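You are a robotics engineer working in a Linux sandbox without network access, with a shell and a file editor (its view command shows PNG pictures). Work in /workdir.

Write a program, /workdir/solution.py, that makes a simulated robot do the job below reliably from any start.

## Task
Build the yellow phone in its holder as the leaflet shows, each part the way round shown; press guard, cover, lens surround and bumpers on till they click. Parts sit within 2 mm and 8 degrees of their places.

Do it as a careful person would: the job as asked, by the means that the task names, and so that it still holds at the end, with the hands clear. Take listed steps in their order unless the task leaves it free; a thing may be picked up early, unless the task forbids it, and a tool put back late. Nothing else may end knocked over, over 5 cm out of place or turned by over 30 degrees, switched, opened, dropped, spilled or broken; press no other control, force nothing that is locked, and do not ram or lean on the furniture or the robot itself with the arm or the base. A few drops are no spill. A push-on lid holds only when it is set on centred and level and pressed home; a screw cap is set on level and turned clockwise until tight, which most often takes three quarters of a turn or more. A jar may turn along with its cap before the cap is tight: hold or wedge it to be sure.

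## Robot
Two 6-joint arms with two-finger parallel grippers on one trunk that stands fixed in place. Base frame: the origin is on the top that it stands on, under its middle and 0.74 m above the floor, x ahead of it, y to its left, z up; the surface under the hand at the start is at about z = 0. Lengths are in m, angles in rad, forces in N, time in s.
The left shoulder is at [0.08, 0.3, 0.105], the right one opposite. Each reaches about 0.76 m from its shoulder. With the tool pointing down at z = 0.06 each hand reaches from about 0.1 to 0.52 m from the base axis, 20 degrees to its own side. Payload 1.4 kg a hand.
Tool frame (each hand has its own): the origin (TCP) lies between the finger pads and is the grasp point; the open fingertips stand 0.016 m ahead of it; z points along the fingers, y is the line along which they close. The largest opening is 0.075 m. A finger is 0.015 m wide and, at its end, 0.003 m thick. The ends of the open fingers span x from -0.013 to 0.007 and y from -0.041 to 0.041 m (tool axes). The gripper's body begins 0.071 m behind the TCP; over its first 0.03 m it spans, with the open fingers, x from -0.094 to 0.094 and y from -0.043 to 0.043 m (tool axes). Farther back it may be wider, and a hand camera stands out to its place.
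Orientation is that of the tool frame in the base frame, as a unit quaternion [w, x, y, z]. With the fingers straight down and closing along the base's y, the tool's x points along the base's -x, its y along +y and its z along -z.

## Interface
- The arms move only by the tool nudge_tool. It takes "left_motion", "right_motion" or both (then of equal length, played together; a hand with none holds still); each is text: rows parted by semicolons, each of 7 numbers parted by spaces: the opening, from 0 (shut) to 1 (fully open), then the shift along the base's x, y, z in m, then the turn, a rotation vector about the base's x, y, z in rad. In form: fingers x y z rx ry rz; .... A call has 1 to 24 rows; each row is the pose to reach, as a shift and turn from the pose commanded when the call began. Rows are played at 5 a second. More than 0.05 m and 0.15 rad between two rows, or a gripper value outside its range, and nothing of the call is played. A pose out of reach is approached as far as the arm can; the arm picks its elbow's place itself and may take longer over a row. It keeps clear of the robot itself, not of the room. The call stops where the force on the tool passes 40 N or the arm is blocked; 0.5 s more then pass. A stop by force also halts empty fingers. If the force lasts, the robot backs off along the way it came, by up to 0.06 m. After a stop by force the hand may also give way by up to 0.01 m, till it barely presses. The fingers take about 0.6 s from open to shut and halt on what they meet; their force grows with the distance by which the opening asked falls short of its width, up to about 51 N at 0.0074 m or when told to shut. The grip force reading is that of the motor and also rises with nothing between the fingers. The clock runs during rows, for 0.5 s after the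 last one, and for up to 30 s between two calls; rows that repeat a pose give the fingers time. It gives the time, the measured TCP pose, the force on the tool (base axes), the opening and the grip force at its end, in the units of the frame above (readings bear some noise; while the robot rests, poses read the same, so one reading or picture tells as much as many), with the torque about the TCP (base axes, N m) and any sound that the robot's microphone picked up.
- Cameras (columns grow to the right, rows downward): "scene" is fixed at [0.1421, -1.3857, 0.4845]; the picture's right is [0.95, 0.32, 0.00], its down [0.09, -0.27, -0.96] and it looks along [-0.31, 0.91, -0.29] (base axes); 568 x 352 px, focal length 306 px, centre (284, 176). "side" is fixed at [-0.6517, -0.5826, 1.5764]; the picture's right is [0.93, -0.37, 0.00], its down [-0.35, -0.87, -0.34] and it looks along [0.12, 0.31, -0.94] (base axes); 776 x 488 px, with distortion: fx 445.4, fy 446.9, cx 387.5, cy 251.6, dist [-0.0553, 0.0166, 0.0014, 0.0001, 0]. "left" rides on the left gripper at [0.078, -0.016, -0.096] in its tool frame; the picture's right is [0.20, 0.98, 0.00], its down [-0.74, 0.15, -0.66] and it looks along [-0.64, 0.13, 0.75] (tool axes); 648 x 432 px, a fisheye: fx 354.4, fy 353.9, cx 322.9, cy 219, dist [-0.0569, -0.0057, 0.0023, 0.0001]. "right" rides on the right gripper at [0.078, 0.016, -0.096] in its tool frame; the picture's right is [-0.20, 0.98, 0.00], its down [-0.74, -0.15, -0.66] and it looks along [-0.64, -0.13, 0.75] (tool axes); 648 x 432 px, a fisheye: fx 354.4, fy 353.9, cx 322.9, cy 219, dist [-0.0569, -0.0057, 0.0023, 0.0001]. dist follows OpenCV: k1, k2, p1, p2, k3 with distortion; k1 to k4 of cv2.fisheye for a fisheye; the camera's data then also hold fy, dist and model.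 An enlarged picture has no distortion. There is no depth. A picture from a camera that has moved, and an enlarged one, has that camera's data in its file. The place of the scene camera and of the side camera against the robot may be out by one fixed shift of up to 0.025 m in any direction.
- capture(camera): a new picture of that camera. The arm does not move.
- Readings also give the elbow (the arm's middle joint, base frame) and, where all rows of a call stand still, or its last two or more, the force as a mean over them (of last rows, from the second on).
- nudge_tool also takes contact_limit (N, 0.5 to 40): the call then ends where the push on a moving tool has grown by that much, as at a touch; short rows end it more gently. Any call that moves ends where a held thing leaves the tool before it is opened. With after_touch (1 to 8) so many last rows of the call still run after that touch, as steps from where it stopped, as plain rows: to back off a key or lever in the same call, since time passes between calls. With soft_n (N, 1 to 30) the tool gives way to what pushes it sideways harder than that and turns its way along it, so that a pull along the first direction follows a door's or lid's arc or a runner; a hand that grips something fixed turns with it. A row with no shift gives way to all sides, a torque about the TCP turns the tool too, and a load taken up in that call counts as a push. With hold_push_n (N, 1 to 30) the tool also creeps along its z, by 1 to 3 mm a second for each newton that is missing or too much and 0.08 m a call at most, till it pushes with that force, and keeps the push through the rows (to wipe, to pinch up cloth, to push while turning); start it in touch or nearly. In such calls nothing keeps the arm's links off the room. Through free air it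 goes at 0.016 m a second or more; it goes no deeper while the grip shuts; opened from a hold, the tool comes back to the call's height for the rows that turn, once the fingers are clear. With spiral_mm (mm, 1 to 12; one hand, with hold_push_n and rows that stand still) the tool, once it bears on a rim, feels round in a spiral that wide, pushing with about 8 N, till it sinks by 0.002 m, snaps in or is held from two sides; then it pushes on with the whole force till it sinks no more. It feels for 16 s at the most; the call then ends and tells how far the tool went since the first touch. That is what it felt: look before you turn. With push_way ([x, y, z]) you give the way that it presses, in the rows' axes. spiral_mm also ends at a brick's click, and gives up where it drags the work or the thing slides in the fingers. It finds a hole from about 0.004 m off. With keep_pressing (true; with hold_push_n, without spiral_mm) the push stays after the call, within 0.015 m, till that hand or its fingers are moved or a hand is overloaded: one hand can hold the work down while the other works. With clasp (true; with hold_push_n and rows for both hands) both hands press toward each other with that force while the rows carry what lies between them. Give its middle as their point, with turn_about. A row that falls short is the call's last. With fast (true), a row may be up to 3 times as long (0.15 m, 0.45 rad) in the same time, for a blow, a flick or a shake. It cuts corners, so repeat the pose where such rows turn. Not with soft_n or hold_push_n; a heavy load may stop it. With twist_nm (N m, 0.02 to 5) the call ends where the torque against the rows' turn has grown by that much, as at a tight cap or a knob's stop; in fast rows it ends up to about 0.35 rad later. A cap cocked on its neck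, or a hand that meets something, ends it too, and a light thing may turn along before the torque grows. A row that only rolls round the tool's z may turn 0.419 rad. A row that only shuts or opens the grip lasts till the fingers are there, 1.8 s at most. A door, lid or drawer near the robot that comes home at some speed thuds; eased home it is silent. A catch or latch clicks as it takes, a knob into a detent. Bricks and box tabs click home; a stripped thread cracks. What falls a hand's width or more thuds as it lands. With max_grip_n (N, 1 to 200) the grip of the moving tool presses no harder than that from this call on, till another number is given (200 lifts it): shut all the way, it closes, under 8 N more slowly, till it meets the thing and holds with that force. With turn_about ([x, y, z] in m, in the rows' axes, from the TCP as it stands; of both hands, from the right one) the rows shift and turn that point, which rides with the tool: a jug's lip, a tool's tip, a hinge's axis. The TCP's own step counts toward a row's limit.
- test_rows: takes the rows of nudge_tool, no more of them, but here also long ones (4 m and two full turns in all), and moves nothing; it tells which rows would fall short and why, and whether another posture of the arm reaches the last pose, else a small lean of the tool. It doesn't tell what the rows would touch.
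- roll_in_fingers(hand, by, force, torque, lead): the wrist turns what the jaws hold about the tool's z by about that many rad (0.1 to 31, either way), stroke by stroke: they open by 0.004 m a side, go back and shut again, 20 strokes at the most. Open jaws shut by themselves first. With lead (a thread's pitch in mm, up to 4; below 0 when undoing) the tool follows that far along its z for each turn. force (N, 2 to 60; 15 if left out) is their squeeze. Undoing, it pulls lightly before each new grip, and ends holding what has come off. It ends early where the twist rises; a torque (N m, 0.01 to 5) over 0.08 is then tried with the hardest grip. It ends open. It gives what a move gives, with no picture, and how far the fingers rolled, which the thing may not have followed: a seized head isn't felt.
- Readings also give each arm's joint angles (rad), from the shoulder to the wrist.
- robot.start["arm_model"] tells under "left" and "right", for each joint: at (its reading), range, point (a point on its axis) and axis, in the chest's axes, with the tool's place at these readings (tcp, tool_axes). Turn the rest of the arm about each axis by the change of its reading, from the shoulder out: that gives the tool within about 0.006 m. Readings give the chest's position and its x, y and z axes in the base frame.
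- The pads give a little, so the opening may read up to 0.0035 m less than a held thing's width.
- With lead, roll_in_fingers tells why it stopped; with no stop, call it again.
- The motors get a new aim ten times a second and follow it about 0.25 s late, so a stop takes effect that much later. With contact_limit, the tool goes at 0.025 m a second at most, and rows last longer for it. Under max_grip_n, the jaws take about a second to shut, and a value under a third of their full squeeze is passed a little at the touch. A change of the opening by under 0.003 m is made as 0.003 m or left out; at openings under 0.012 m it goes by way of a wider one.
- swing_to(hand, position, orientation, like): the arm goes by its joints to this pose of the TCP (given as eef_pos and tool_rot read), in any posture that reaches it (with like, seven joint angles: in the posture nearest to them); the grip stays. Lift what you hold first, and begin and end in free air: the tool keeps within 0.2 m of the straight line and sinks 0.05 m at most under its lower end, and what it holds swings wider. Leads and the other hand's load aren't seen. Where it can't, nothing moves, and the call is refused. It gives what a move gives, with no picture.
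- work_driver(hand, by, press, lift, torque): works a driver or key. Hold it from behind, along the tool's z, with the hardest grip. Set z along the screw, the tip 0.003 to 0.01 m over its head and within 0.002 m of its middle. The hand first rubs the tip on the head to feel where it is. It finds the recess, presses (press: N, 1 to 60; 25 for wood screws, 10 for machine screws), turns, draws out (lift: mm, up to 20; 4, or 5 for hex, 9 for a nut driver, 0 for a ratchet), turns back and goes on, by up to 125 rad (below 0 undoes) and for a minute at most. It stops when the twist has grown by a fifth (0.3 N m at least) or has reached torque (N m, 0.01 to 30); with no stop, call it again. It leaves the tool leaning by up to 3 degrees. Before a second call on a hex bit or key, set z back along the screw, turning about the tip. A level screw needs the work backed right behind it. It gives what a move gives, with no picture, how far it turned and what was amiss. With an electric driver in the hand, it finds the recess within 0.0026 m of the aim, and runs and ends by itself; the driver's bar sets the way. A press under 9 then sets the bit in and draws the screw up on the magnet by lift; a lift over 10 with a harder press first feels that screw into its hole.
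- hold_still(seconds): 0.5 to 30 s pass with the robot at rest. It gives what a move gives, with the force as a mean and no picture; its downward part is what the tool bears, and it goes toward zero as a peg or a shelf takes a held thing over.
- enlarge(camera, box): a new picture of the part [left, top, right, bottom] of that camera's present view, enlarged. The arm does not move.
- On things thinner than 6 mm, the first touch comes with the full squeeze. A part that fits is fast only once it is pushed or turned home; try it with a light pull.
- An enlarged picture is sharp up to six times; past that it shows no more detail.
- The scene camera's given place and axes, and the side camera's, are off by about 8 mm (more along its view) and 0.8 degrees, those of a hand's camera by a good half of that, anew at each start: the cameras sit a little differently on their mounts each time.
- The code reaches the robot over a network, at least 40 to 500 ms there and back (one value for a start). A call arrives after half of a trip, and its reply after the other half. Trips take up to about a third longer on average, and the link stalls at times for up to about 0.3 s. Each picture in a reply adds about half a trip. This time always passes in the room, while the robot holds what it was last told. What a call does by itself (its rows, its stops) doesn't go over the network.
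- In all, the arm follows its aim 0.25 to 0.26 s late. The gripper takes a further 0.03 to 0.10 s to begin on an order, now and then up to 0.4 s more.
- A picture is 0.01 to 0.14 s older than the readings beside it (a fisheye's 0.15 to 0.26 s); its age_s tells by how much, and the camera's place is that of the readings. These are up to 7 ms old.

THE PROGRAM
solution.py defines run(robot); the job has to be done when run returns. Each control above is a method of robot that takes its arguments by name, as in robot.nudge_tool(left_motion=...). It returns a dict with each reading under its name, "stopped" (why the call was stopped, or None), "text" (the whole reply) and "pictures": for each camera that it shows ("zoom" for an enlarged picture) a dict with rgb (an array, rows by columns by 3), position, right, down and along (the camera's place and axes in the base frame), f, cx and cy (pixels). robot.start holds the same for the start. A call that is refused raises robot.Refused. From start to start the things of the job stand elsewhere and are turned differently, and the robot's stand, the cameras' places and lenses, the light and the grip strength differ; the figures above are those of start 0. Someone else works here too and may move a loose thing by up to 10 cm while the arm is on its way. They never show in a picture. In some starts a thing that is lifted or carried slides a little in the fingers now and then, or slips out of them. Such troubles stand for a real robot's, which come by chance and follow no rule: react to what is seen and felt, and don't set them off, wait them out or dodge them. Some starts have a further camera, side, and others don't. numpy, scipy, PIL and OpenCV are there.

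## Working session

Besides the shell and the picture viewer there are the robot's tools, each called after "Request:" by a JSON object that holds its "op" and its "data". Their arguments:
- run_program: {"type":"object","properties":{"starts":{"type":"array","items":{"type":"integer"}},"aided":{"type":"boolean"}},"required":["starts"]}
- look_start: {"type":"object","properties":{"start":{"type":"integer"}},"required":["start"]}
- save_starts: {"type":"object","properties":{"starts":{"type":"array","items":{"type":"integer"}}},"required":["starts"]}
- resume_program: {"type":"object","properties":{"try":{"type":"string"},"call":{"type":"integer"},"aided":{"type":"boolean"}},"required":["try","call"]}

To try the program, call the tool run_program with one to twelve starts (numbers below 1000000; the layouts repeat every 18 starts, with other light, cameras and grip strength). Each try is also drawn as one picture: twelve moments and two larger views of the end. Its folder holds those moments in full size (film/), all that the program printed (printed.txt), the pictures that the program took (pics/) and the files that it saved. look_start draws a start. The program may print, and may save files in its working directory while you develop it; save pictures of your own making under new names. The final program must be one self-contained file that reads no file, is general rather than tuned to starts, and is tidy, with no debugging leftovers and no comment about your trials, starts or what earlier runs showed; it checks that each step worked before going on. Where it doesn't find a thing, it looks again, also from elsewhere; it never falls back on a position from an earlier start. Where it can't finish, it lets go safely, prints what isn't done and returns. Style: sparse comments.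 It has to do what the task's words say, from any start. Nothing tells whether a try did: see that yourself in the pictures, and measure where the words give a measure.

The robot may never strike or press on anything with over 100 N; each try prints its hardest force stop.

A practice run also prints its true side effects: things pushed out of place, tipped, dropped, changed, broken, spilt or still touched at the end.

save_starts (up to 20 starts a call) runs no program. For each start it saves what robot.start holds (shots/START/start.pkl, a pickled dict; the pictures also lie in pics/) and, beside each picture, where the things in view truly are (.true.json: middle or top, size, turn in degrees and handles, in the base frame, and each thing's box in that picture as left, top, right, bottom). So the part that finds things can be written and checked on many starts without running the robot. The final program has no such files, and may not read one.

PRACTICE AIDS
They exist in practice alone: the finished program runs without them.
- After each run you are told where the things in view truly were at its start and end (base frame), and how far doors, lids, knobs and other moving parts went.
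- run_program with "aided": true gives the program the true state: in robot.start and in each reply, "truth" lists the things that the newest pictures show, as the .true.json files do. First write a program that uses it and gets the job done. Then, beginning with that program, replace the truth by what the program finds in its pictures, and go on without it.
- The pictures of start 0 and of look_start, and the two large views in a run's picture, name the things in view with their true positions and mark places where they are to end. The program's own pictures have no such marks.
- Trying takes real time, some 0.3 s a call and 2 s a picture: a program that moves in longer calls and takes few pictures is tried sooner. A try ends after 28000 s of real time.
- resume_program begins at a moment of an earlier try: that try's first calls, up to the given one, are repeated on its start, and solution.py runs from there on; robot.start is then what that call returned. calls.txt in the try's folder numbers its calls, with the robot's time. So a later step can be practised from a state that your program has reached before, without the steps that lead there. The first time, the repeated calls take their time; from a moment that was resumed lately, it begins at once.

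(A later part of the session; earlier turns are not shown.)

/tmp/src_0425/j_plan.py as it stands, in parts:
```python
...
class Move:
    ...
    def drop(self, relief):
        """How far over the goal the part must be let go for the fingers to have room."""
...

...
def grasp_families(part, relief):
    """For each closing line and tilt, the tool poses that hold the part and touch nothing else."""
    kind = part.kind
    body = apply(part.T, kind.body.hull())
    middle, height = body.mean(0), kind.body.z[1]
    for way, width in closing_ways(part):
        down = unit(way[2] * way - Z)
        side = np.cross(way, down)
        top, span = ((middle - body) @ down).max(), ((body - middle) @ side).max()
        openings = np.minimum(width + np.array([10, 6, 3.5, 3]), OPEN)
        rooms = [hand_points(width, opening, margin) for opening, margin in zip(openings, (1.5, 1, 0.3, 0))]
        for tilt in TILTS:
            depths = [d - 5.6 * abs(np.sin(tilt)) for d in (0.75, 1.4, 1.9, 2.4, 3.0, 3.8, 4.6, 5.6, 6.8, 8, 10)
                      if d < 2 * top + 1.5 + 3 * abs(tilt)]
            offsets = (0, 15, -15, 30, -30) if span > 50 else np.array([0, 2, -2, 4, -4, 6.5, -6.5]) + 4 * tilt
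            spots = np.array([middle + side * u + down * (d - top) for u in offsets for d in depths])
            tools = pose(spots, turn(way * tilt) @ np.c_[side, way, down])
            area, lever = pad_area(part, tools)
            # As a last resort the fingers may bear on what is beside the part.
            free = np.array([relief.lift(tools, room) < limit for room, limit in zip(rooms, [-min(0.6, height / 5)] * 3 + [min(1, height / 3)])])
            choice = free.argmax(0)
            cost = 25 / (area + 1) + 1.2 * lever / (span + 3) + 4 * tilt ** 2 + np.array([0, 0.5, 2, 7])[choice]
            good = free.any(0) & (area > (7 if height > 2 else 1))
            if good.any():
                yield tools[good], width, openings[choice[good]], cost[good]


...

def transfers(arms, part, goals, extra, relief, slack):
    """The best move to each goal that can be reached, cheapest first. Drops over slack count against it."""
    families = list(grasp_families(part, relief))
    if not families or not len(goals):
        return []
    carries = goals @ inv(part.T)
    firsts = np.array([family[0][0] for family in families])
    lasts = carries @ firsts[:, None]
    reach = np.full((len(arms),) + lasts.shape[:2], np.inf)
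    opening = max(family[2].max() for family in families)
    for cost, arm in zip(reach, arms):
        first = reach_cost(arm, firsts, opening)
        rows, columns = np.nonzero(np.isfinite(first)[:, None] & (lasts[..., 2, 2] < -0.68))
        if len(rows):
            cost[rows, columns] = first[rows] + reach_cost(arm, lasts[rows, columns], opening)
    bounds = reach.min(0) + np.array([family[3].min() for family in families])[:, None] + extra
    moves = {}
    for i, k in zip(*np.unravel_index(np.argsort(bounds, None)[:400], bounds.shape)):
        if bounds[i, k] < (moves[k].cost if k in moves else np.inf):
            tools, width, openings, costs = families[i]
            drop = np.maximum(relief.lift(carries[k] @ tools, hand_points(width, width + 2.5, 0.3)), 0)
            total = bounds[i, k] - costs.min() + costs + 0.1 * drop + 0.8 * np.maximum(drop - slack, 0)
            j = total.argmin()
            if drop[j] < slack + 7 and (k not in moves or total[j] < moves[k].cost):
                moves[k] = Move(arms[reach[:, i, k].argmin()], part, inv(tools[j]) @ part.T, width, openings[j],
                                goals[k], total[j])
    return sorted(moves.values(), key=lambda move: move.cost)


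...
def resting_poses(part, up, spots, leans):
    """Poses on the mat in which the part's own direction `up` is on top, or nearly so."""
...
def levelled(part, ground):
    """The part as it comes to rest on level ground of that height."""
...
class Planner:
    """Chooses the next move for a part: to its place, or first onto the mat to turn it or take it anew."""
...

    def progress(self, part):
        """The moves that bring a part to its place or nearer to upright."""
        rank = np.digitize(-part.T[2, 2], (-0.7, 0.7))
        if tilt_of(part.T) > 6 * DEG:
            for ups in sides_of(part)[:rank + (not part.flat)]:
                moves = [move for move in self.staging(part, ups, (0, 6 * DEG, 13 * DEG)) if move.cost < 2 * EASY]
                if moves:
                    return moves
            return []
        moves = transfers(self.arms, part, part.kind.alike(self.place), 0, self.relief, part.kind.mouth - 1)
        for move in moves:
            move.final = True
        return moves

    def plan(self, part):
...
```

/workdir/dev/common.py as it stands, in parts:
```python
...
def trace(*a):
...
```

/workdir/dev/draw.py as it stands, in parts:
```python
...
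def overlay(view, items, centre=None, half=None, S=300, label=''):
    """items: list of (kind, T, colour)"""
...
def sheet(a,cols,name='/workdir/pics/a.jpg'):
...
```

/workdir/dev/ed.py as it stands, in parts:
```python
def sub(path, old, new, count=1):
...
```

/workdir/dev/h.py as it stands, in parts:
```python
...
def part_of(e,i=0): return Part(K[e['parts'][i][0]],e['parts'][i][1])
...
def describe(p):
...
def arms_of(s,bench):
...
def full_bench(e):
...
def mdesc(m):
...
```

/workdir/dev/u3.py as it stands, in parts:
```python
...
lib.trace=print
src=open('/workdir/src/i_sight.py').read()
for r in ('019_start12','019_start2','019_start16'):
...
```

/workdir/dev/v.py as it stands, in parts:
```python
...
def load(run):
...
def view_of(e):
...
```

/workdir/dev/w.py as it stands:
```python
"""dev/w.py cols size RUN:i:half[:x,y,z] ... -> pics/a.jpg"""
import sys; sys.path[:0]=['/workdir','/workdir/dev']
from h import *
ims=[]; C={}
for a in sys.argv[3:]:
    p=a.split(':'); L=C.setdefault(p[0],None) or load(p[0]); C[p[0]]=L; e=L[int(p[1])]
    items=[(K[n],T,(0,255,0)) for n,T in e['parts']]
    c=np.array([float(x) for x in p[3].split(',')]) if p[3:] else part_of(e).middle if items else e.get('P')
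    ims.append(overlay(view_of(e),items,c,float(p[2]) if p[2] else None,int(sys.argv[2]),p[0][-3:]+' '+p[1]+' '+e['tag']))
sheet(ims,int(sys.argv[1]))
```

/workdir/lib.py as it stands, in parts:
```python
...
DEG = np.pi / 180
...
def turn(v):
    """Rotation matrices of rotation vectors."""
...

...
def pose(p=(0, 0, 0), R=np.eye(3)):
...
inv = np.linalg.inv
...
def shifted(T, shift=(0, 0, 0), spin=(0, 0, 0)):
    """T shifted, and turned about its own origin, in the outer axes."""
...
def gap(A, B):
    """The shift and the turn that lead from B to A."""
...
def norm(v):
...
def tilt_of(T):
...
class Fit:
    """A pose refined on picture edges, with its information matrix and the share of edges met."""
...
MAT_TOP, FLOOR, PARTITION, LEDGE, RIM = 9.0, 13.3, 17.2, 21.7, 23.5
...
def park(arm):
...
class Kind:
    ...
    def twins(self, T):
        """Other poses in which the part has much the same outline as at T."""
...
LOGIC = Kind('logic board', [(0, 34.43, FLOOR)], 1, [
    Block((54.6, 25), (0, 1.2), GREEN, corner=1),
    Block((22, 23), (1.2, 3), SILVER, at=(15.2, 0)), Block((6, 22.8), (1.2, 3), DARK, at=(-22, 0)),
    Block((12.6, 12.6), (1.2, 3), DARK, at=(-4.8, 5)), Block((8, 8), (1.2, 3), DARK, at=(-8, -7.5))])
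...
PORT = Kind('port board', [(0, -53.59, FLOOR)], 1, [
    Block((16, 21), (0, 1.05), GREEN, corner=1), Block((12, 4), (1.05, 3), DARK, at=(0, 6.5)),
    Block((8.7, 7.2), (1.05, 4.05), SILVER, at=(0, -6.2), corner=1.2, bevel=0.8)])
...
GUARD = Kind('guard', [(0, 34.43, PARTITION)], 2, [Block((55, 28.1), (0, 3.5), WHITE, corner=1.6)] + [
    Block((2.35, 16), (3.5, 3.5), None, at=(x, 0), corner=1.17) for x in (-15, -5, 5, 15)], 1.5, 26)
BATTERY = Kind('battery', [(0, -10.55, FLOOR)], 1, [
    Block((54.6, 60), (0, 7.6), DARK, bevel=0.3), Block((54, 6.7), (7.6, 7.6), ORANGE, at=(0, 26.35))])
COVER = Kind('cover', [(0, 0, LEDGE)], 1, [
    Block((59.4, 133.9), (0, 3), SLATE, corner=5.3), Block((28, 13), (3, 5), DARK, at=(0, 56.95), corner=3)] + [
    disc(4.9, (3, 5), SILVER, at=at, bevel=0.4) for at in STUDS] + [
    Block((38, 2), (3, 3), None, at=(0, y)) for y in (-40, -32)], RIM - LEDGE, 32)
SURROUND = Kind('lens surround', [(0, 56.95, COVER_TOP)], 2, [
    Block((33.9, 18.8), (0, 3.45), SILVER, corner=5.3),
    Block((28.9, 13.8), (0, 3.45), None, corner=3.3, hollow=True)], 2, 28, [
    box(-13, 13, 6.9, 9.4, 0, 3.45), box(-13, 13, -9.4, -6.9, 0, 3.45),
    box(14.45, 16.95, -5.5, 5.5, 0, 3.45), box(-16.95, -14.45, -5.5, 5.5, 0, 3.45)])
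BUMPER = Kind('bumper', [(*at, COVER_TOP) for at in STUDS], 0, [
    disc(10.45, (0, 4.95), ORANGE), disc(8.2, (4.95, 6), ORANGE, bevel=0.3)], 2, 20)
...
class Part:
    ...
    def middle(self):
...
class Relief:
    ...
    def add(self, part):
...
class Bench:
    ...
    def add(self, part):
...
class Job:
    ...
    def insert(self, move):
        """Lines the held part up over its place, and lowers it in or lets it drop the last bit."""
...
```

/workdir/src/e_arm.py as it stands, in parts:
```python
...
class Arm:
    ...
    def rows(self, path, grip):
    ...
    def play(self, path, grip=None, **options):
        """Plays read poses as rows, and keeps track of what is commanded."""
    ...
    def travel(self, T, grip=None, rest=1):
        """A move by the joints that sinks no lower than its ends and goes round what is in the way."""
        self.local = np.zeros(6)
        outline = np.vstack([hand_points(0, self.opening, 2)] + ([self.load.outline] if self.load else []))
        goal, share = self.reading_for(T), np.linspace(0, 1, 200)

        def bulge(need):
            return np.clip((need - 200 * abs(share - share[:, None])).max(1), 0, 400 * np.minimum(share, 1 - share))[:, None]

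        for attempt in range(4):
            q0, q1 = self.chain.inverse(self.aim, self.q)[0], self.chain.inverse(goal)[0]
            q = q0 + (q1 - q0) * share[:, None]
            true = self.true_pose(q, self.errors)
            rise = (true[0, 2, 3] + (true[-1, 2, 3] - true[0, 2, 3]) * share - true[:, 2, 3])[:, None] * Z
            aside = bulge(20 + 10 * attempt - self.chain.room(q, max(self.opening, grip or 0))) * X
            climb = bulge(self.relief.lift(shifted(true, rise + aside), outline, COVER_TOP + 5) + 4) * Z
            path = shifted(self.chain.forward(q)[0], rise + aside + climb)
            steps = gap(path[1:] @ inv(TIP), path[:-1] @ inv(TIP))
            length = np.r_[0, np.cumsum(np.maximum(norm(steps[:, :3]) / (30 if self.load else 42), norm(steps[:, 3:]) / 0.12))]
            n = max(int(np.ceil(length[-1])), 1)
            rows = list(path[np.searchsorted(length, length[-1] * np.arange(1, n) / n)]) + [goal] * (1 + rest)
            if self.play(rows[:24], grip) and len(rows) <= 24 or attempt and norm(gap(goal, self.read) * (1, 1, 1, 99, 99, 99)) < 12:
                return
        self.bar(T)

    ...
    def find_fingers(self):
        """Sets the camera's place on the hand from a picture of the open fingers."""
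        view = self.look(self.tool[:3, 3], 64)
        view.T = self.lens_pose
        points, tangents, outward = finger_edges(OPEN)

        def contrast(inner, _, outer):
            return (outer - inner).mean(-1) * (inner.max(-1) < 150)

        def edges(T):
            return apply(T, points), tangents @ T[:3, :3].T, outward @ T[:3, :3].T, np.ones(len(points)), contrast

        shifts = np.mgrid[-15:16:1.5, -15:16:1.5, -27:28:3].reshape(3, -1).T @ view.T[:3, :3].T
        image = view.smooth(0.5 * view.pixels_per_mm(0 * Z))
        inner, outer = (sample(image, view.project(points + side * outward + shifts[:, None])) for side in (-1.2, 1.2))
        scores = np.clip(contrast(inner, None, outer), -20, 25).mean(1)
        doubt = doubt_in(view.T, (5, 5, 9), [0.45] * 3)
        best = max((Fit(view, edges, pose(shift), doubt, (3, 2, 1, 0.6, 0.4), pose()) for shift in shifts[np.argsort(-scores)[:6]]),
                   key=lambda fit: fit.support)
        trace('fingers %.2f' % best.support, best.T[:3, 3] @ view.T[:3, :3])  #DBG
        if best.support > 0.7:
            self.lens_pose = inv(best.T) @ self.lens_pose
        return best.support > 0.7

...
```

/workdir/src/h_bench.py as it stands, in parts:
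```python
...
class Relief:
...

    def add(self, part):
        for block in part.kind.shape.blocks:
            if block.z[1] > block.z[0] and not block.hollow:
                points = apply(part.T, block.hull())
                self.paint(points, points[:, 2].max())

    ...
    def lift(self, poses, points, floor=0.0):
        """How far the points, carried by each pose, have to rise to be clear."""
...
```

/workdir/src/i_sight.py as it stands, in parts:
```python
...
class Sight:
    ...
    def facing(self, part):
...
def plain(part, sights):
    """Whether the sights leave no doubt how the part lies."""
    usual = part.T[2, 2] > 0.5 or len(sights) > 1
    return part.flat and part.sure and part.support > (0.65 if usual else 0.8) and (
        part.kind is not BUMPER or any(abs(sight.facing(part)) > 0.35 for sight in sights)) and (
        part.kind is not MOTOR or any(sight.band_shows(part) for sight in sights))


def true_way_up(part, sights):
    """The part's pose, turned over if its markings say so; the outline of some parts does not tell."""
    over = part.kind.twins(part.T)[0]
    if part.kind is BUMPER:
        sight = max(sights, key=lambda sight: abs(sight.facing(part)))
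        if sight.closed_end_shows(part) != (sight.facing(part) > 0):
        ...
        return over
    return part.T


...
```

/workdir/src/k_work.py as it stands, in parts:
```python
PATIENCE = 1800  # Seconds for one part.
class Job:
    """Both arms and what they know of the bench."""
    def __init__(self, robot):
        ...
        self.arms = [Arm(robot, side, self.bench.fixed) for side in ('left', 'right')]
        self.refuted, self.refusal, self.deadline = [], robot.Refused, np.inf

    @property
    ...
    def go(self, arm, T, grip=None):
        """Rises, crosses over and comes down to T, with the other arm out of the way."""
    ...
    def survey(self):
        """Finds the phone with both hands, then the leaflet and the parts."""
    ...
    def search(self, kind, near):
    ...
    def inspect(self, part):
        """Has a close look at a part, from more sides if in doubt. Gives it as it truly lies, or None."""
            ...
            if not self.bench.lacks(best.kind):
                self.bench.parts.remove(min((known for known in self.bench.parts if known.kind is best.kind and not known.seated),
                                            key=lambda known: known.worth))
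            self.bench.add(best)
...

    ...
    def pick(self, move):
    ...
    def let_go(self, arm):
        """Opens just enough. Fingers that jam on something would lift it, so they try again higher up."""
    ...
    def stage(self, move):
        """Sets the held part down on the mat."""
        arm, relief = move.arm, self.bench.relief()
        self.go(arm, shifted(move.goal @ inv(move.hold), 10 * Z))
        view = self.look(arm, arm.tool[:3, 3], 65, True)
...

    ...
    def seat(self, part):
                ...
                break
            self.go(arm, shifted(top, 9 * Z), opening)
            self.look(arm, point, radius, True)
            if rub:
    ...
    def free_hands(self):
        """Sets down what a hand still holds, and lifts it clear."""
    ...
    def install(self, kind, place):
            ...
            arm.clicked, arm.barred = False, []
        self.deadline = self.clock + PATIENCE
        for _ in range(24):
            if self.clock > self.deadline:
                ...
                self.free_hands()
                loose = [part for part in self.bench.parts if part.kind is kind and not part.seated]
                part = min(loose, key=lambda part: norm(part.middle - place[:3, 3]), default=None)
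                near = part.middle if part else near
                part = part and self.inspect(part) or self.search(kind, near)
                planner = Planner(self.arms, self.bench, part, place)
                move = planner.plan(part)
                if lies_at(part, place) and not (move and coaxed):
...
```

```bash
cd /workdir; python3 dev/w.py 4 330 038_start162:469:24 038_start169:265:24 037_start161:264:24 038_start162:473:24 038_start162:491:24 038_start169:270:24 038_start169:274:24 038_start169:285:24 >/dev/null; python3 - <<'E'
import sys; sys.path[:0]=['/workdir','/workdir/dev']
from h import *
ims=[];C={}
for r,i in (('038_start162',469),('038_start169',265),('037_start161',264),('038_start162',473),('038_start162',491),('038_start169',270),('038_start169',274),('038_start169',285)):
    L=C.get(r) or load(r); C[r]=L; e=L[i]
    ims.append(overlay(view_of(e),[],part_of(e).middle,22,340,r[-3:]+' %d'%i))
sheet(ims,4)
E
```

```text
(no output)
```

View /workdir/pics/a.jpg

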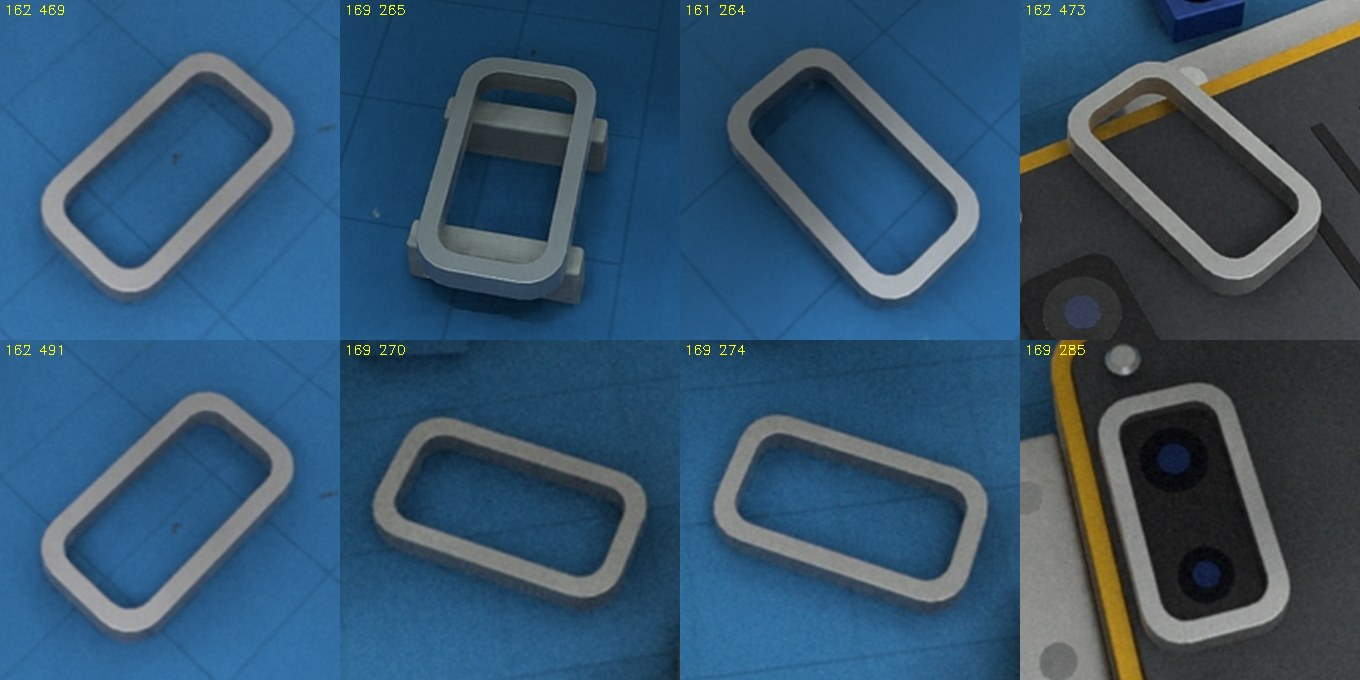

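```bash
cd /workdir; cp -r src /tmp/src_0555; cat dev/ed.py; python3 - <<'E'
import sys; sys.path.insert(0,'dev')
from ed import *
sub('src/i_sight.py','''    if part.kind is BUMPER:
        sight = max(sights, key=lambda sight: abs(sight.facing(part)))''','''    if part.kind is SURROUND:
        return min(part.T, over, key=tilt_of)
    if part.kind is BUMPER:
        sight = max(sights, key=lambda sight: abs(sight.facing(part)))''')
sub('src/i_sight.py','''usual = part.T[2, 2] > 0.5 or len(sights) > 1''','''usual = part.T[2, 2] > 0.5 or part.kind is SURROUND or len(sights) > 1''')
sub('src/j_plan.py','''def transfers(arms, part, goals, extra, relief, slack):''','''def transfers(arms, part, goals, extra, relief, slack, tilt=47 * DEG):''')
sub('src/j_plan.py','''(lasts[..., 2, 2] < -0.68))''','''(lasts[..., 2, 2] < 0.002 - np.cos(tilt)))''')
sub('src/j_plan.py','''        if tilt_of(part.T) > 6 * DEG:
            for ups''','''        if rank == 2 and not part.kind.chunky:
            return self.topples(part)
        if tilt_of(part.T) > 6 * DEG:
            for ups''')
sub('src/j_plan.py','''    def progress(self, part):''','''    def topples(self, part):
        """Moves that turn a flat part from its back to past its edge, so that it falls the right way up."""
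        ups = turn(np.array([X, Y, -X, -Y]) * 75 * DEG) @ Z
        goals = np.array([T for up in ups for T, _ in resting_poses(part, up, self.spots, (0,))])
        return transfers(self.arms, part, goals, 0, self.relief, 45, 75 * DEG)

    def progress(self, part):''')
E
./build.sh >/dev/null; cat > /tmp/t61.py <<'E'
import sys; sys.path[:0]=['/workdir','/workdir/dev']
from h import *
for run,i,flip in (('038_start162',491,1),('038_start169',270,1),('038_start169',285,1),('038_start167',2132,1)):
    L=load(run); s=int(run.split('start')[1]); e=L[i]; b=full_bench(e); arms=arms_of(s,b); p0=part_of(e)
    for kind in (SURROUND,PORT,LOGIC,GUARD,BATTERY):
        if kind is not SURROUND and p0.middle[2]>20: continue
        p=Part(kind,kind.twins(p0.T)[0]); p=levelled(p,p0.bottom)
        b.parts=[q for q in b.parts if q.kind is not p.kind and q.kind is not SURROUND]; b.add(p)
        t=time.time(); pl=Planner(arms,b,p,p.kind.places[0]); m=pl.plan(p); b.parts.remove(p)
        print(run[-3:],describe(p)[:40],mdesc(m),m and 'goal tilt %.0f drop %.0f w %.0f'%(tilt_of(m.goal)/DEG,m.drop(pl.relief),m.width),'%.0f s'%(time.time()-t))
E
python3 /tmp/t61.py
```

```text
def sub(path, old, new, count=1):
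    path='/workdir/src/'+path if '/' not in path else path
    s=open(path).read()
    assert old in s, (path, old[:70])
    open(path,'w').write(s.replace(old,new,count))
def between(path, a, b, new):
    path='/workdir/src/'+path if '/' not in path else path
    s=open(path).read(); i=s.index(a); j=s.index(b,i) if b else len(s)
    open(path,'w').write(s[:i]+new+s[j:])
162 lens su [-98.3 -10.1  10.6] t180 y1 w0 s l r c14.4 t34/71 hold [3.8 0.  1.8] open 21.8 goal [-103.  -11.   25.] goal tilt 75 drop 30 w 19 1 s
162 port bo [-98.3 -10.1  10.9] t180 y1 w0 s l r c12.1 t34/71 hold [-0.4  0.  -0.1] open 27.0 goal [-108.  -17.   17.] goal tilt 75 drop 43 w 21 3 s
162 logic b [-98.3 -10.1  10.4] t180 y1 w0 s l r c13.0 t45/60 hold [-1.3 -0.   3.5] open 28.5 goal [-93.  75.  35.] goal tilt 75 drop 13 w 25 3 s
162 guard [-98.3 -10.1  10.6] t180 y1 w0 sh0 l r c13.2 t34/71 hold [3.8 0.  1.8] open 31.1 goal [-92.  82.  36.] goal tilt 75 drop 20 w 28 1 s
162 battery [-98.3 -10.1  12.7] t180 y1 w0 s l r c4.7 t45/60 hold [-3.5  0.   1.2] open 64.6 goal [-89. 102.  38.] goal tilt 75 drop 9 w 55 1 s
169 lens su [51.8 87.2 10.7] t180 y60 w0 sh0 l r c15.0 t34/71 hold [ 3.8 -0.   1.8] open 21.8 goal [-104. -134.   25.] goal tilt 75 drop 30 w 19 1 s
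169 port bo [51.8 87.2 11. ] t180 y60 w0 sh0 l r c12.1 t45/60 hold [-1.7 -0.   3.1] open 22.0 goal [-92. -37.  19.] goal tilt 75 drop 29 w 16 3 s
169 logic b [51.8 87.2 10.4] t180 y60 w0 sh0 l r c13.6 t39/66 hold [-2.2 -0.   3.3] open 28.5 goal [-93. -90.  35.] goal tilt 75 drop 23 w 25 3 s
169 guard [51.8 87.2 10.7] t180 y60 w0 sh0.0 l r c13.9 t39/66 hold [-3.1 -0.   2.2] open 31.1 goal [ -92. -114.   36.] goal tilt 75 drop 22 w 28 1 s
169 battery [51.8 87.2 12.7] t180 y60 w0 sh0 l r c5.5 t39/66 hold [-4.2 -0.   0.8] open 70.0 goal [-94. -90.  35.] goal tilt 75 drop 22 w 60 1 s
169 lens su [ 0.1 56.6 26.3] t180 y0 w0 sh0. l r c14.6 t45/60 hold [-2.3 -0.   2.5] open 21.8 goal [-97. -41.  25.] goal tilt 75 drop 22 w 19 1 s
167 lens su [-91.5 -62.8   9.9] t180 y-83 w0 r r c2.0 t0/0 hold [-0.   0.  -1.9] open 28.8 goal [-96.  44.  12.] goal tilt 180 drop 0 w 19 11 s
167 port bo [-91.5 -62.8  10.2] t180 y-83 w0 l r c13.9 t34/71 hold [ 3.  -0.   2.9] open 22.0 goal [-88. -51.  19.] goal tilt 75 drop 37 w 16 3 s
167 logic b [-91.5 -62.8   9.7] t180 y-83 w0 r r c17.9 t45/60 hold [-1.3  0.   3.5] open 28.0 goal [-93. -75.  35.] goal tilt 75 drop 13 w 25 3 s
167 guard [-91.5 -62.8  10. ] t180 y-83 w0 s r r c2.0 t0/0 hold [-0.   0.  -1.9] open 38.1 goal [-90.  82.  12.] goal tilt 180 drop 0 w 28 2 s
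167 battery [-91.4 -62.8  12. ] t180 y-83 w0 l r c4.9 t34/71 hold [ 4.8 -0.   0.3] open 60.6 goal [-95. -74.  38.] goal tilt 75 drop 17 w 55 5 s
```

```bash
cd /workdir; python3 - <<'E'
import sys; sys.path.insert(0,'dev')
from ed import *
sub('j_plan.py','slack, tilt=47 * DEG):','slack, tilt=47.2 * DEG):')
sub('j_plan.py','< 0.002 - np.cos(tilt)))','< -np.cos(tilt)))')
sub('j_plan.py','''            free = np.array([relief.lift(tools, room) < limit for room, limit in zip(rooms, [-min(0.6, height / 5)] * 3 + [min(1, height / 3)])])''',
'''            limits = [-min(0.6, height / 5)] * 3 + [min(1, height / 3)]
            free = np.array([relief.lift(tools, room) < limit for room, limit in zip(rooms, limits)])''')
sub('e_arm.py','''            if self.play(rows[:24], grip) and len(rows) <= 24 or attempt and norm(gap(goal, self.read) * (1, 1, 1, 99, 99, 99)) < 12:''',
'''            whole = self.play(rows[:24], grip) and len(rows) <= 24
            if whole or attempt and norm(gap(goal, self.read) * (1, 1, 1, 99, 99, 99)) < 12:''')
sub('e_arm.py','''        best = max((Fit(view, edges, pose(shift), doubt, (3, 2, 1, 0.6, 0.4), pose()) for shift in shifts[np.argsort(-scores)[:6]]),
                   key=lambda fit: fit.support)''','''        best = max((Fit(view, edges, start, doubt, (3, 2, 1, 0.6, 0.4), pose()) for start in pose(shifts[np.argsort(-scores)[:6]])),
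                   key=lambda fit: fit.support)''')
sub('e_arm.py','''        best = max((Fit(view, edges, start, doubt, (3, 2, 1, 0.6, 0.4), pose()) for start in pose(shifts[np.argsort(-scores)[:6]])),
                   key=lambda fit: fit.support)''','''        starts = pose(shifts[np.argsort(-scores)[:6]])
        best = max((Fit(view, edges, T, doubt, (3, 2, 1, 0.6, 0.4), pose()) for T in starts), key=lambda fit: fit.support)''')
sub('k_work.py','''                self.bench.parts.remove(min((known for known in self.bench.parts if known.kind is best.kind and not known.seated),
                                            key=lambda known: known.worth))''','''                self.bench.parts.remove(min(self.bench.loose(best.kind), key=lambda known: known.worth))''')
sub('k_work.py','''                loose = [part for part in self.bench.parts if part.kind is kind and not part.seated]
                part = min(loose, key''','''                part = min(self.bench.loose(kind), key''')
sub('h_bench.py','''    def add(self, part):
        self.parts.append(part)''','''    def loose(self, kind):
        return [part for part in self.parts if part.kind is kind and not part.seated]

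    def add(self, part):
        self.parts.append(part)''')
sub('k_work.py','''        self.refuted, self.refusal, self.deadline = [], robot.Refused, np.inf
''','''        self.refuted, self.refusal, self.deadline, self.overturned = [], robot.Refused, np.inf, False
''')
sub('k_work.py','''        """Sets the held part down on the mat."""
        arm, relief = move.arm, self.bench.relief()
''','''        """Sets the held part down on the mat; a flat one that is held on edge is left to fall over."""
        arm, relief = move.arm, self.bench.relief()
        if not move.part.kind.chunky and abs(move.goal[2, 2]) < 0.5:
            self.go(arm, shifted(move.goal @ inv(move.hold), (move.drop(relief) + 7) * Z))
            self.let_go(arm)
            move.part.T, self.overturned = levelled(Part(move.part.kind, move.goal), MAT_TOP).T, False
            return
''')
sub('k_work.py','''                break
            self.go(arm, shifted(top, 9 * Z), opening)''','''                break
            # The surround looks the same either way up, but upside down it sinks home without a click.
            if rub and kind is SURROUND and off[2] < 0.6:
                self.overturned = True
                break
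            self.go(arm, shifted(top, 9 * Z), opening)''')
sub('k_work.py','''        self.deadline = self.clock + PATIENCE
''','''        self.deadline, self.overturned = self.clock + PATIENCE, False
''')
sub('k_work.py','''                planner = Planner(self.arms, self.bench, part, place)
''','''                if self.overturned:
                    part.T = kind.twins(part.T)[0]
                planner = Planner(self.arms, self.bench, part, place)
''')
E
cat > dev/e42.py <<'E'


class Spy:
    def __init__(s, r): s._r, s.start, s.Refused = r, r.start, r.Refused
    def __getattr__(s, n):
        def call(**k):
            r = getattr(s._r, n)(**k)
            if r.get('truth'): TRUTH[0] = r['truth']
            return r
        return call
WORD = {PORT: 'port', SURROUND: 'surround', LOGIC: 'logic', GUARD: 'guard', BATTERY: 'battery'}
def true_tilt(kind):
    return next((t.get('tilt') for t in TRUTH[0] if WORD[kind] in t['name']), None)
def flip(job, kind, least):
    done = 0
    for _ in range(least + 4):
        try:
            job.free_hands()
            part = next(iter(job.bench.loose(kind)), None)
            near = part.middle if part else 0 * X
            part = part and job.inspect(part) or job.search(kind, near)
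            tilt = true_tilt(kind)
            trace('FLIP', kind.name, 'seen %.0f true' % (tilt_of(part.T) / DEG), tilt, part.middle)
            if done >= least and (tilt or 0) > 120: return
            planner = Planner(job.arms, job.bench, part, kind.places[0])
            ups = turn(np.array([X, Y, -X, -Y]) * 75 * DEG) @ Z * -np.sign(part.T[2, 2])
            goals = np.array([T for up in ups for T, _ in resting_poses(part, up, planner.spots, (0,))])
            move = transfers(job.arms, part, goals, 0, planner.relief, 45, 75 * DEG)[0]
            trace('FLIP  move', move.arm.side, 'c%.1f' % move.cost, 'tilts %.0f %.0f' % (180 - tilt_of(part.T @ inv(move.hold)) / DEG, 180 - tilt_of(move.goal @ inv(move.hold)) / DEG), 'w', move.width, 'drop %.0f' % move.drop(planner.relief), move.goal[:3, 3])
            job.pick(move); job.stage(move); done += 1
        except Slipped as e:
            trace('FLIP slipped'); f = e.args[0]; f.T = shifted(f.T, job.bench.relief().lift(f.T, kind.hull) * Z); job.bench.parts.append(f)
        except (Trouble, IndexError) as e:
            trace('FLIP trouble', e)
def _run(robot):
    job = Job(Spy(robot)); job.survey()
    for kind, n in ((LOGIC, 1), (PORT, 3), (GUARD, 1), (BATTERY, 1), (COVER, 0), (SURROUND, 3)):
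        try:
            job.deadline = job.clock + 900
            if n: flip(job, kind, n)
            job.install(kind, kind.places[0])
        except Lost as e:
            trace('LOST', e); print('LOST', e)
    job.free_hands(); [park(a) for a in job.arms]
E
./build.sh dev/common.py dev/e42.py
```

```text
2464 solution.py
```

Request:
{"op": "run_program", "data": {"starts": [3,4,7,8], "aided": true}}

```text
start 3: the program ran to its end; ended at 4087 s after 1911 calls; force stops 0; side effects: none; picture: runs/042_start3/film.png
truly, at the start (base frame, m): large camera module middle [0.36, 0.065, 0.013], turned -90.0 degrees; blue camera module middle [0.464, 0.228, 0.004], turned 72.0 degrees; selfie camera module middle [0.505, 0.081, 0.012], turned 88.0 degrees; vibration motor middle [0.335, 0.04, 0.012], turned 90.0 degrees; black loudspeaker middle [0.525, -0.153, 0.013], turned -158.0 degrees; green port board middle [0.365, -0.23, 0.018], turned -90.0 degrees; green logic board middle [0.45, 0.075, 0.018], turned -90.0 degrees; orange-banded battery middle [0.465, -0.2, 0.013], turned -90.0 degrees; white board guard middle [0.45, 0.145, 0.018], turned -90.0 degrees; ribbed back cover middle [0.48, -0.06, 0.019], turned -90.0 degrees; silver lens surround middle [0.465, -0.275, 0.018], turned -90.0 degrees; orange corner bumper middle [0.331, -0.227, 0.012], turned 164.0 degrees; orange corner bumper middle [0.268, -0.319, 0.003], turned 122.0 degrees; orange corner bumper middle [0.306, -0.36, 0.003], turned 13.0 degrees; purple screen cloth middle [0.467, 0.408, 0.014], its own corners [[0.36, 0.452, 0.009], [0.376, 0.429, 0.001], [0.546, 0.384, 0.001], [0.541, 0.49, 0.001]], 36% lying open; yellow polishing cloth middle [0.458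, -0.489, 0.016], its own corners [[0.453, -0.492, 0.001], [0.412, -0.581, 0.002], [0.473, -0.597, 0.009], [0.538, -0.372, 0.003]], 36% lying open
truly, at the end (base frame, m): large camera module middle [0.36, 0.066, 0.013], turned -90.0 degrees; selfie camera module middle [0.505, 0.082, 0.012], turned 88.0 degrees; red earpiece middle [0.298, 0.017, 0.012], turned -80.0 degrees; vibration motor middle [0.335, 0.041, 0.012], turned 90.0 degrees; black loudspeaker middle [0.525, -0.152, 0.013], turned -158.0 degrees; green port board middle [0.37, -0.112, 0.015], turned -90.0 degrees; green logic board middle [0.371, -0.025, 0.015], turned -90.0 degrees; orange-banded battery middle [0.37, -0.069, 0.017], turned -90.0 degrees; white board guard middle [0.371, -0.023, 0.018], turned 90.0 degrees; ribbed back cover middle [0.371, -0.059, 0.024], turned -90.0 degrees; silver lens surround middle [0.37, -0.002, 0.027], turned -90.0 degrees; orange corner bumper middle [0.331, -0.226, 0.012], turned 164.0 degrees; orange corner bumper middle [0.268, -0.319, 0.003], turned 122.0 degrees; orange corner bumper middle [0.306, -0.36, 0.003], turned 13.0 degrees; yellow polishing cloth middle [0.458, -0.489, 0.016], its own corners [[0.453, -0.492, 0.001], [0.412, -0.581, 0.002], [0.473, -0.597, 0.009], [0.538, -0.372, 0.003]], 36% lying open; purple screen cloth middle [0.467, 0.408, 0.014], its own corners [[0.36, 0.452, 0.009], [0.376, 0.429, 0.001], [0.546, 0.384, 0.001], [0.541, 0.49, 0.001]], 36% lying open
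logic board: it slipped out of the fingers
guard: the guard did not go home
guard: the guard did not go home
guard: the guard did not go home
guard: it slipped out of the fingers
guard: the guard did not go home
guard: the guard did not go home
guard: the guard did not go home
guard: the guard did not go home
guard: the guard did not go home
LOST the guard is not in its place
lens surround: it slipped out of the fingers
lens surround: it slipped out of the fingers
lens surround: the lens surround did not go home

start 4: the program crashed; ended at 698 s after 547 calls; force stops 0; side effects: rp board is still touched; picture: runs/042_start4/film.png
truly, at the start (base frame, m): large camera module middle [0.449, 0.305, 0.004], turned -44.0 degrees; blue camera module middle [0.404, 0.347, 0.004], turned -132.0 degrees; selfie camera module middle [0.503, 0.114, 0.003], turned -163.0 degrees; red earpiece middle [0.275, 0.21, 0.012], turned -16.0 degrees; black loudspeaker middle [0.302, -0.083, 0.013], turned 175.0 degrees; green port board middle [0.315, -0.13, 0.018], turned -90.0 degrees; green logic board middle [0.4, 0.175, 0.018], turned -90.0 degrees; orange-banded battery middle [0.469, -0.08, 0.013], turned 163.0 degrees; white board guard middle [0.4, 0.245, 0.018], turned -90.0 degrees; ribbed back cover middle [0.43, 0.04, 0.019], turned -90.0 degrees; silver lens surround middle [0.415, -0.175, 0.018], turned -90.0 degrees; yellow polishing cloth middle [0.408, -0.389, 0.016], its own corners [[0.403, -0.392, 0.001], [0.362, -0.481, 0.002], [0.423, -0.497, 0.009], [0.488, -0.272, 0.003]], 36% lying open; purple screen cloth middle [0.417, 0.508, 0.014], its own corners [[0.31, 0.552, 0.009], [0.326, 0.529, 0.001], [0.496, 0.484, 0.001],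 [0.491, 0.59, 0.001]], 36% lying open; yellow phone frame middle [0.32, 0.04, 0.016], turned -90.0 degrees; blue work board middle [0.33, 0.04, 0.009], turned -90.0 degrees; phone building leaflet middle [0.627, 0.023, 0.133], turned -91.0 degrees
truly, at the end (base frame, m): large camera module middle [0.449, 0.305, 0.004], turned -44.0 degrees; blue camera module middle [0.404, 0.347, 0.004], turned -132.0 degrees; selfie camera module middle [0.503, 0.114, 0.003], turned -163.0 degrees; red earpiece middle [0.275, 0.21, 0.012], turned -16.0 degrees; vibration motor middle [0.19, 0.143, 0.012], turned -159.0 degrees; black loudspeaker middle [0.302, -0.083, 0.013], turned 175.0 degrees; green port board middle [0.315, -0.13, 0.018], turned -90.0 degrees; green logic board middle [0.228, -0.009, 0.049], turned 85.0 degrees; orange-banded battery middle [0.469, -0.08, 0.013], turned 164.0 degrees; white board guard middle [0.4, 0.245, 0.018], turned -90.0 degrees; ribbed back cover middle [0.43, 0.04, 0.019], turned -90.0 degrees; silver lens surround middle [0.415, -0.175, 0.018], turned -90.0 degrees; orange corner bumper middle [0.096, 0.02, 0.003], turned 23.0 degrees; orange corner bumper middle [0.146, -0.204, 0.003], turned -91.0 degrees; orange corner bumper middle [0.155, -0.232, 0.003], turned 123.0 degrees; orange corner bumper middle [0.228, -0.094, 0.012], turned -47.0 degrees
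not get to [-101.  -48.   48.]
lens surround: the right hand did not get to [-101.  -48.   48.]
lens surround: the right hand did not get to [-101.  -48.   48.]
lens surround: the right hand did not get to [-101.  -48.   48.]
lens surround: the right hand did not get to [-101.  -48.   48.]
lens surround: the right hand did not get to [-101.  -48.   48.]
lens surround: the right hand did not get to [-101.  -48.   48.]
lens surround: the right hand did not get to [-101.  -48.   48.]
lens surround: the right hand did not get to [-101.  -48.   48.]
lens surround: the right hand did not get to [-101.  -48.   48.]
lens surround: the right hand did not get to [-101.  -48.   48.]
lens surround: the right hand did not get to [-101.  -48.   48.]
lens surround: the right hand did not get to [-101.  -48.   48.]
lens surround: the right hand did not get to [-101.  -48.   48.]
lens surround: the right hand did not get to [-101.  -48.   48.]
lens surround: the right hand did not get to [-101.  -48.   48.]
lens surround: the right hand did not get to [-101.  -48.   48.]
lens surround: the right hand did not get to [-101.  -48.   48.]
lens surround: the right hand did not get to [-101.  -48.   48.]
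lens surround: the right hand did not get to [-101.  -48.   48.]
lens surround: the right hand did not get to [-101.  -48.   48.]
lens surround: the right hand did not get to [-101.  -48.   48.]
lens surround: the right hand did not get to [-101.  -48.   48.]
LOST the lens surround is not in its place
Traceback (most recent call last):
  File "solution.py", line 2416, in run
    _run(robot)
    ~~~~^^^^^^^
  File "solution.py", line 2464, in _run
    job.free_hands(); [park(a) for a in job.arms]
    ~~~~~~~~~~~~~~^^
  File "solution.py", line 2283, in free_hands
    self.stage(arm.load)
    ~~~~~~~~~~^^^^^^^^^^
  File "solution.py", line 2148, in stage
    self.go(arm, shifted(move.goal @ inv(move.hold), (move.drop(relief) + 7) * Z))
    ~~~~~~~^^^^^^^^^^^^^^^^^^^^^^^^^^^^^^^^^^^^^^^^^^^^^^^^^^^^^^^^^^^^^^^^^^^^^^^
  File "solution.py", line 1847, in go
    arm.bar(T)
    ~~~~~~~^^^
  File "solution.py", line 637, in bar
    raise Trouble(f'the {self.side} hand did not get to {T[:3, 3].round()}')
<run_path>.Trouble: the right hand did not get to [-101.  -48.   48.]

start 7: the program ran to its end; ended at 4381 s after 1785 calls; force stops 0; side effects: none; picture: runs/042_start7/film.png
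truly, at the start (base frame, m): large camera module middle [0.457, 0.186, 0.013], turned 172.0 degrees; selfie camera module middle [0.434, 0.091, 0.012], turned -7.0 degrees; red earpiece middle [0.23, 0.171, 0.012], turned 143.0 degrees; vibration motor middle [0.291, 0.072, 0.012], turned -98.0 degrees; black loudspeaker middle [0.411, -0.102, 0.013], turned 129.0 degrees; green port board middle [0.365, -0.08, 0.018], turned -90.0 degrees; green logic board middle [0.45, 0.225, 0.018], turned -90.0 degrees; orange-banded battery middle [0.465, -0.05, 0.013], turned -90.0 degrees; white board guard middle [0.45, 0.295, 0.018], turned -90.0 degrees; ribbed back cover middle [0.48, 0.09, 0.019], turned -90.0 degrees; silver lens surround middle [0.465, -0.125, 0.018], turned -90.0 degrees; orange corner bumper middle [0.327, -0.071, 0.012], turned 14.0 degrees; orange corner bumper middle [0.311, -0.113, 0.012], turned -95.0 degrees; orange corner bumper middle [0.312, -0.24, 0.003], turned -75.0 degrees; yellow polishing cloth middle [0.458, -0.339, 0.016], its own corners [[0.453, -0.342, 0.001], [0.412, -0.431, 0.002], [0.473, -0.447, 0.009], [0.538, -0.222, 0.003]], 36% lying open; yellow phone frame middle [0.37, 0.09, 0.016], turned -90.0 degrees
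truly, at the end (base frame, m): large camera module middle [0.457, 0.186, 0.013], turned 172.0 degrees; blue camera module middle [0.507, 0.209, 0.013], turned 171.0 degrees; selfie camera module middle [0.433, 0.091, 0.012], turned -7.0 degrees; red earpiece middle [0.23, 0.171, 0.012], turned 143.0 degrees; vibration motor middle [0.291, 0.072, 0.012], turned -98.0 degrees; black loudspeaker middle [0.411, -0.102, 0.013], turned 129.0 degrees; green port board middle [0.369, 0.037, 0.015], turned -90.0 degrees; green logic board middle [0.371, 0.124, 0.015], turned -90.0 degrees; orange-banded battery middle [0.369, 0.08, 0.017], turned -90.0 degrees; white board guard middle [0.371, 0.125, 0.018], turned 90.0 degrees; ribbed back cover middle [0.37, 0.09, 0.024], turned -90.0 degrees; silver lens surround middle [0.37, 0.147, 0.027], turned -90.0 degrees; orange corner bumper middle [0.327, -0.071, 0.012], turned 14.0 degrees; orange corner bumper middle [0.311, -0.113, 0.012], turned -95.0 degrees; orange corner bumper middle [0.312, -0.24, 0.003], turned -75.0 degrees; yellow polishing cloth middle [0.458, -0.339, 0.016], its own corners [[0.453, -0.342, 0.001], [0.412, -0.431, 0.002], [0.473, -0.447, 0.009], [0.538, -0.222, 0.003]], 36% lying open
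logic board: the logic board is not as it was
guard: the guard did not go home
guard: the guard did not go home
guard: the guard did not go home
guard: the guard did not go home
guard: the guard did not go home
guard: the guard did not go home
guard: the guard did not go home
guard: the guard did not go home
LOST the guard is not in its place
lens surround: the lens surround did not go home

start 8: the program ran to its end; ended at 5473 s after 2329 calls; force stops 2, the hardest at 40 N; side effects: none; picture: runs/042_start8/film.png
truly, at the start (base frame, m): large camera module middle [0.5, 0.223, 0.004], turned -166.0 degrees; blue camera module middle [0.506, 0.265, 0.004], turned -30.0 degrees; selfie camera module middle [0.425, 0.324, 0.012], turned -121.0 degrees; black loudspeaker middle [0.315, -0.025, 0.013], turned -90.0 degrees; green port board middle [0.315, -0.08, 0.018], turned -90.0 degrees; green logic board middle [0.4, 0.225, 0.018], turned -90.0 degrees; orange-banded battery middle [0.375, -0.034, 0.013], turned 10.0 degrees; white board guard middle [0.4, 0.295, 0.018], turned -90.0 degrees; ribbed back cover middle [0.43, 0.09, 0.019], turned -90.0 degrees; silver lens surround middle [0.415, -0.125, 0.018], turned -90.0 degrees; yellow polishing cloth middle [0.408, -0.339, 0.016], its own corners [[0.403, -0.342, 0.001], [0.362, -0.431, 0.002], [0.423, -0.447, 0.009], [0.488, -0.222, 0.003]], 36% lying open; yellow phone frame middle [0.32, 0.09, 0.016], turned -90.0 degrees; blue work board middle [0.33, 0.09, 0.009], turned -90.0 degrees; purple screen cloth middle [0.417, 0.558, 0.014], its own corners [[0.31, 0.602, 0.009], [0.326, 0.579, 0.001], [0.496, 0.534, 0.001], [0.491, 0.64, 0.001]], 36% lying open; phone building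 leaflet middle [0.625, 0.09, 0.133], turned -90.0 degrees
truly, at the end (base frame, m): large camera module middle [0.5, 0.223, 0.004], turned -166.0 degrees; blue camera module middle [0.506, 0.265, 0.004], turned -30.0 degrees; red earpiece middle [0.156, 0.093, 0.003], turned 17.0 degrees; vibration motor middle [0.184, 0.035, 0.012], turned 124.0 degrees; black loudspeaker middle [0.315, -0.025, 0.013], turned -90.0 degrees; green port board middle [0.319, 0.037, 0.015], turned -90.0 degrees; green logic board middle [0.319, 0.124, 0.015], turned -90.0 degrees; orange-banded battery middle [0.319, 0.079, 0.017], turned -90.0 degrees; ribbed back cover middle [0.32, 0.09, 0.024], turned -90.0 degrees; silver lens surround middle [0.246, -0.042, 0.026], turned 88.0 degrees; orange corner bumper middle [0.24, 0.114, 0.012], turned 149.0 degrees; orange corner bumper middle [0.178, -0.202, 0.003], turned -123.0 degrees; orange corner bumper middle [0.205, -0.064, 0.012], turned 89.0 degrees; yellow polishing cloth middle [0.408, -0.339, 0.016], its own corners [[0.403, -0.342, 0.001], [0.362, -0.431, 0.002], [0.423, -0.447, 0.009], [0.488, -0.222, 0.003]], 36% lying open; purple screen cloth middle [0.417, 0.558, 0.014], its own corners [[0.31, 0.602, 0.009], [0.326, 0.579, 0.001], [0.496, 0.534, 0.001], [0.491, 0.64, 0.001]], 36% lying open; yellow phone frame middle [0.32, 0.09, 0.016], turned -90.0 degrees
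guard: the fingers did not get hold of the guard
guard: the guard did not go home
guard: the guard did not go home
guard: the guard did not go home
guard: the guard did not go home
guard: the guard did not go home
guard: the guard did not go home
LOST the guard is not in its place
lens surround: the lens surround did not go home
lens surround: the lens surround did not go home
LOST the lens surround was not found
```

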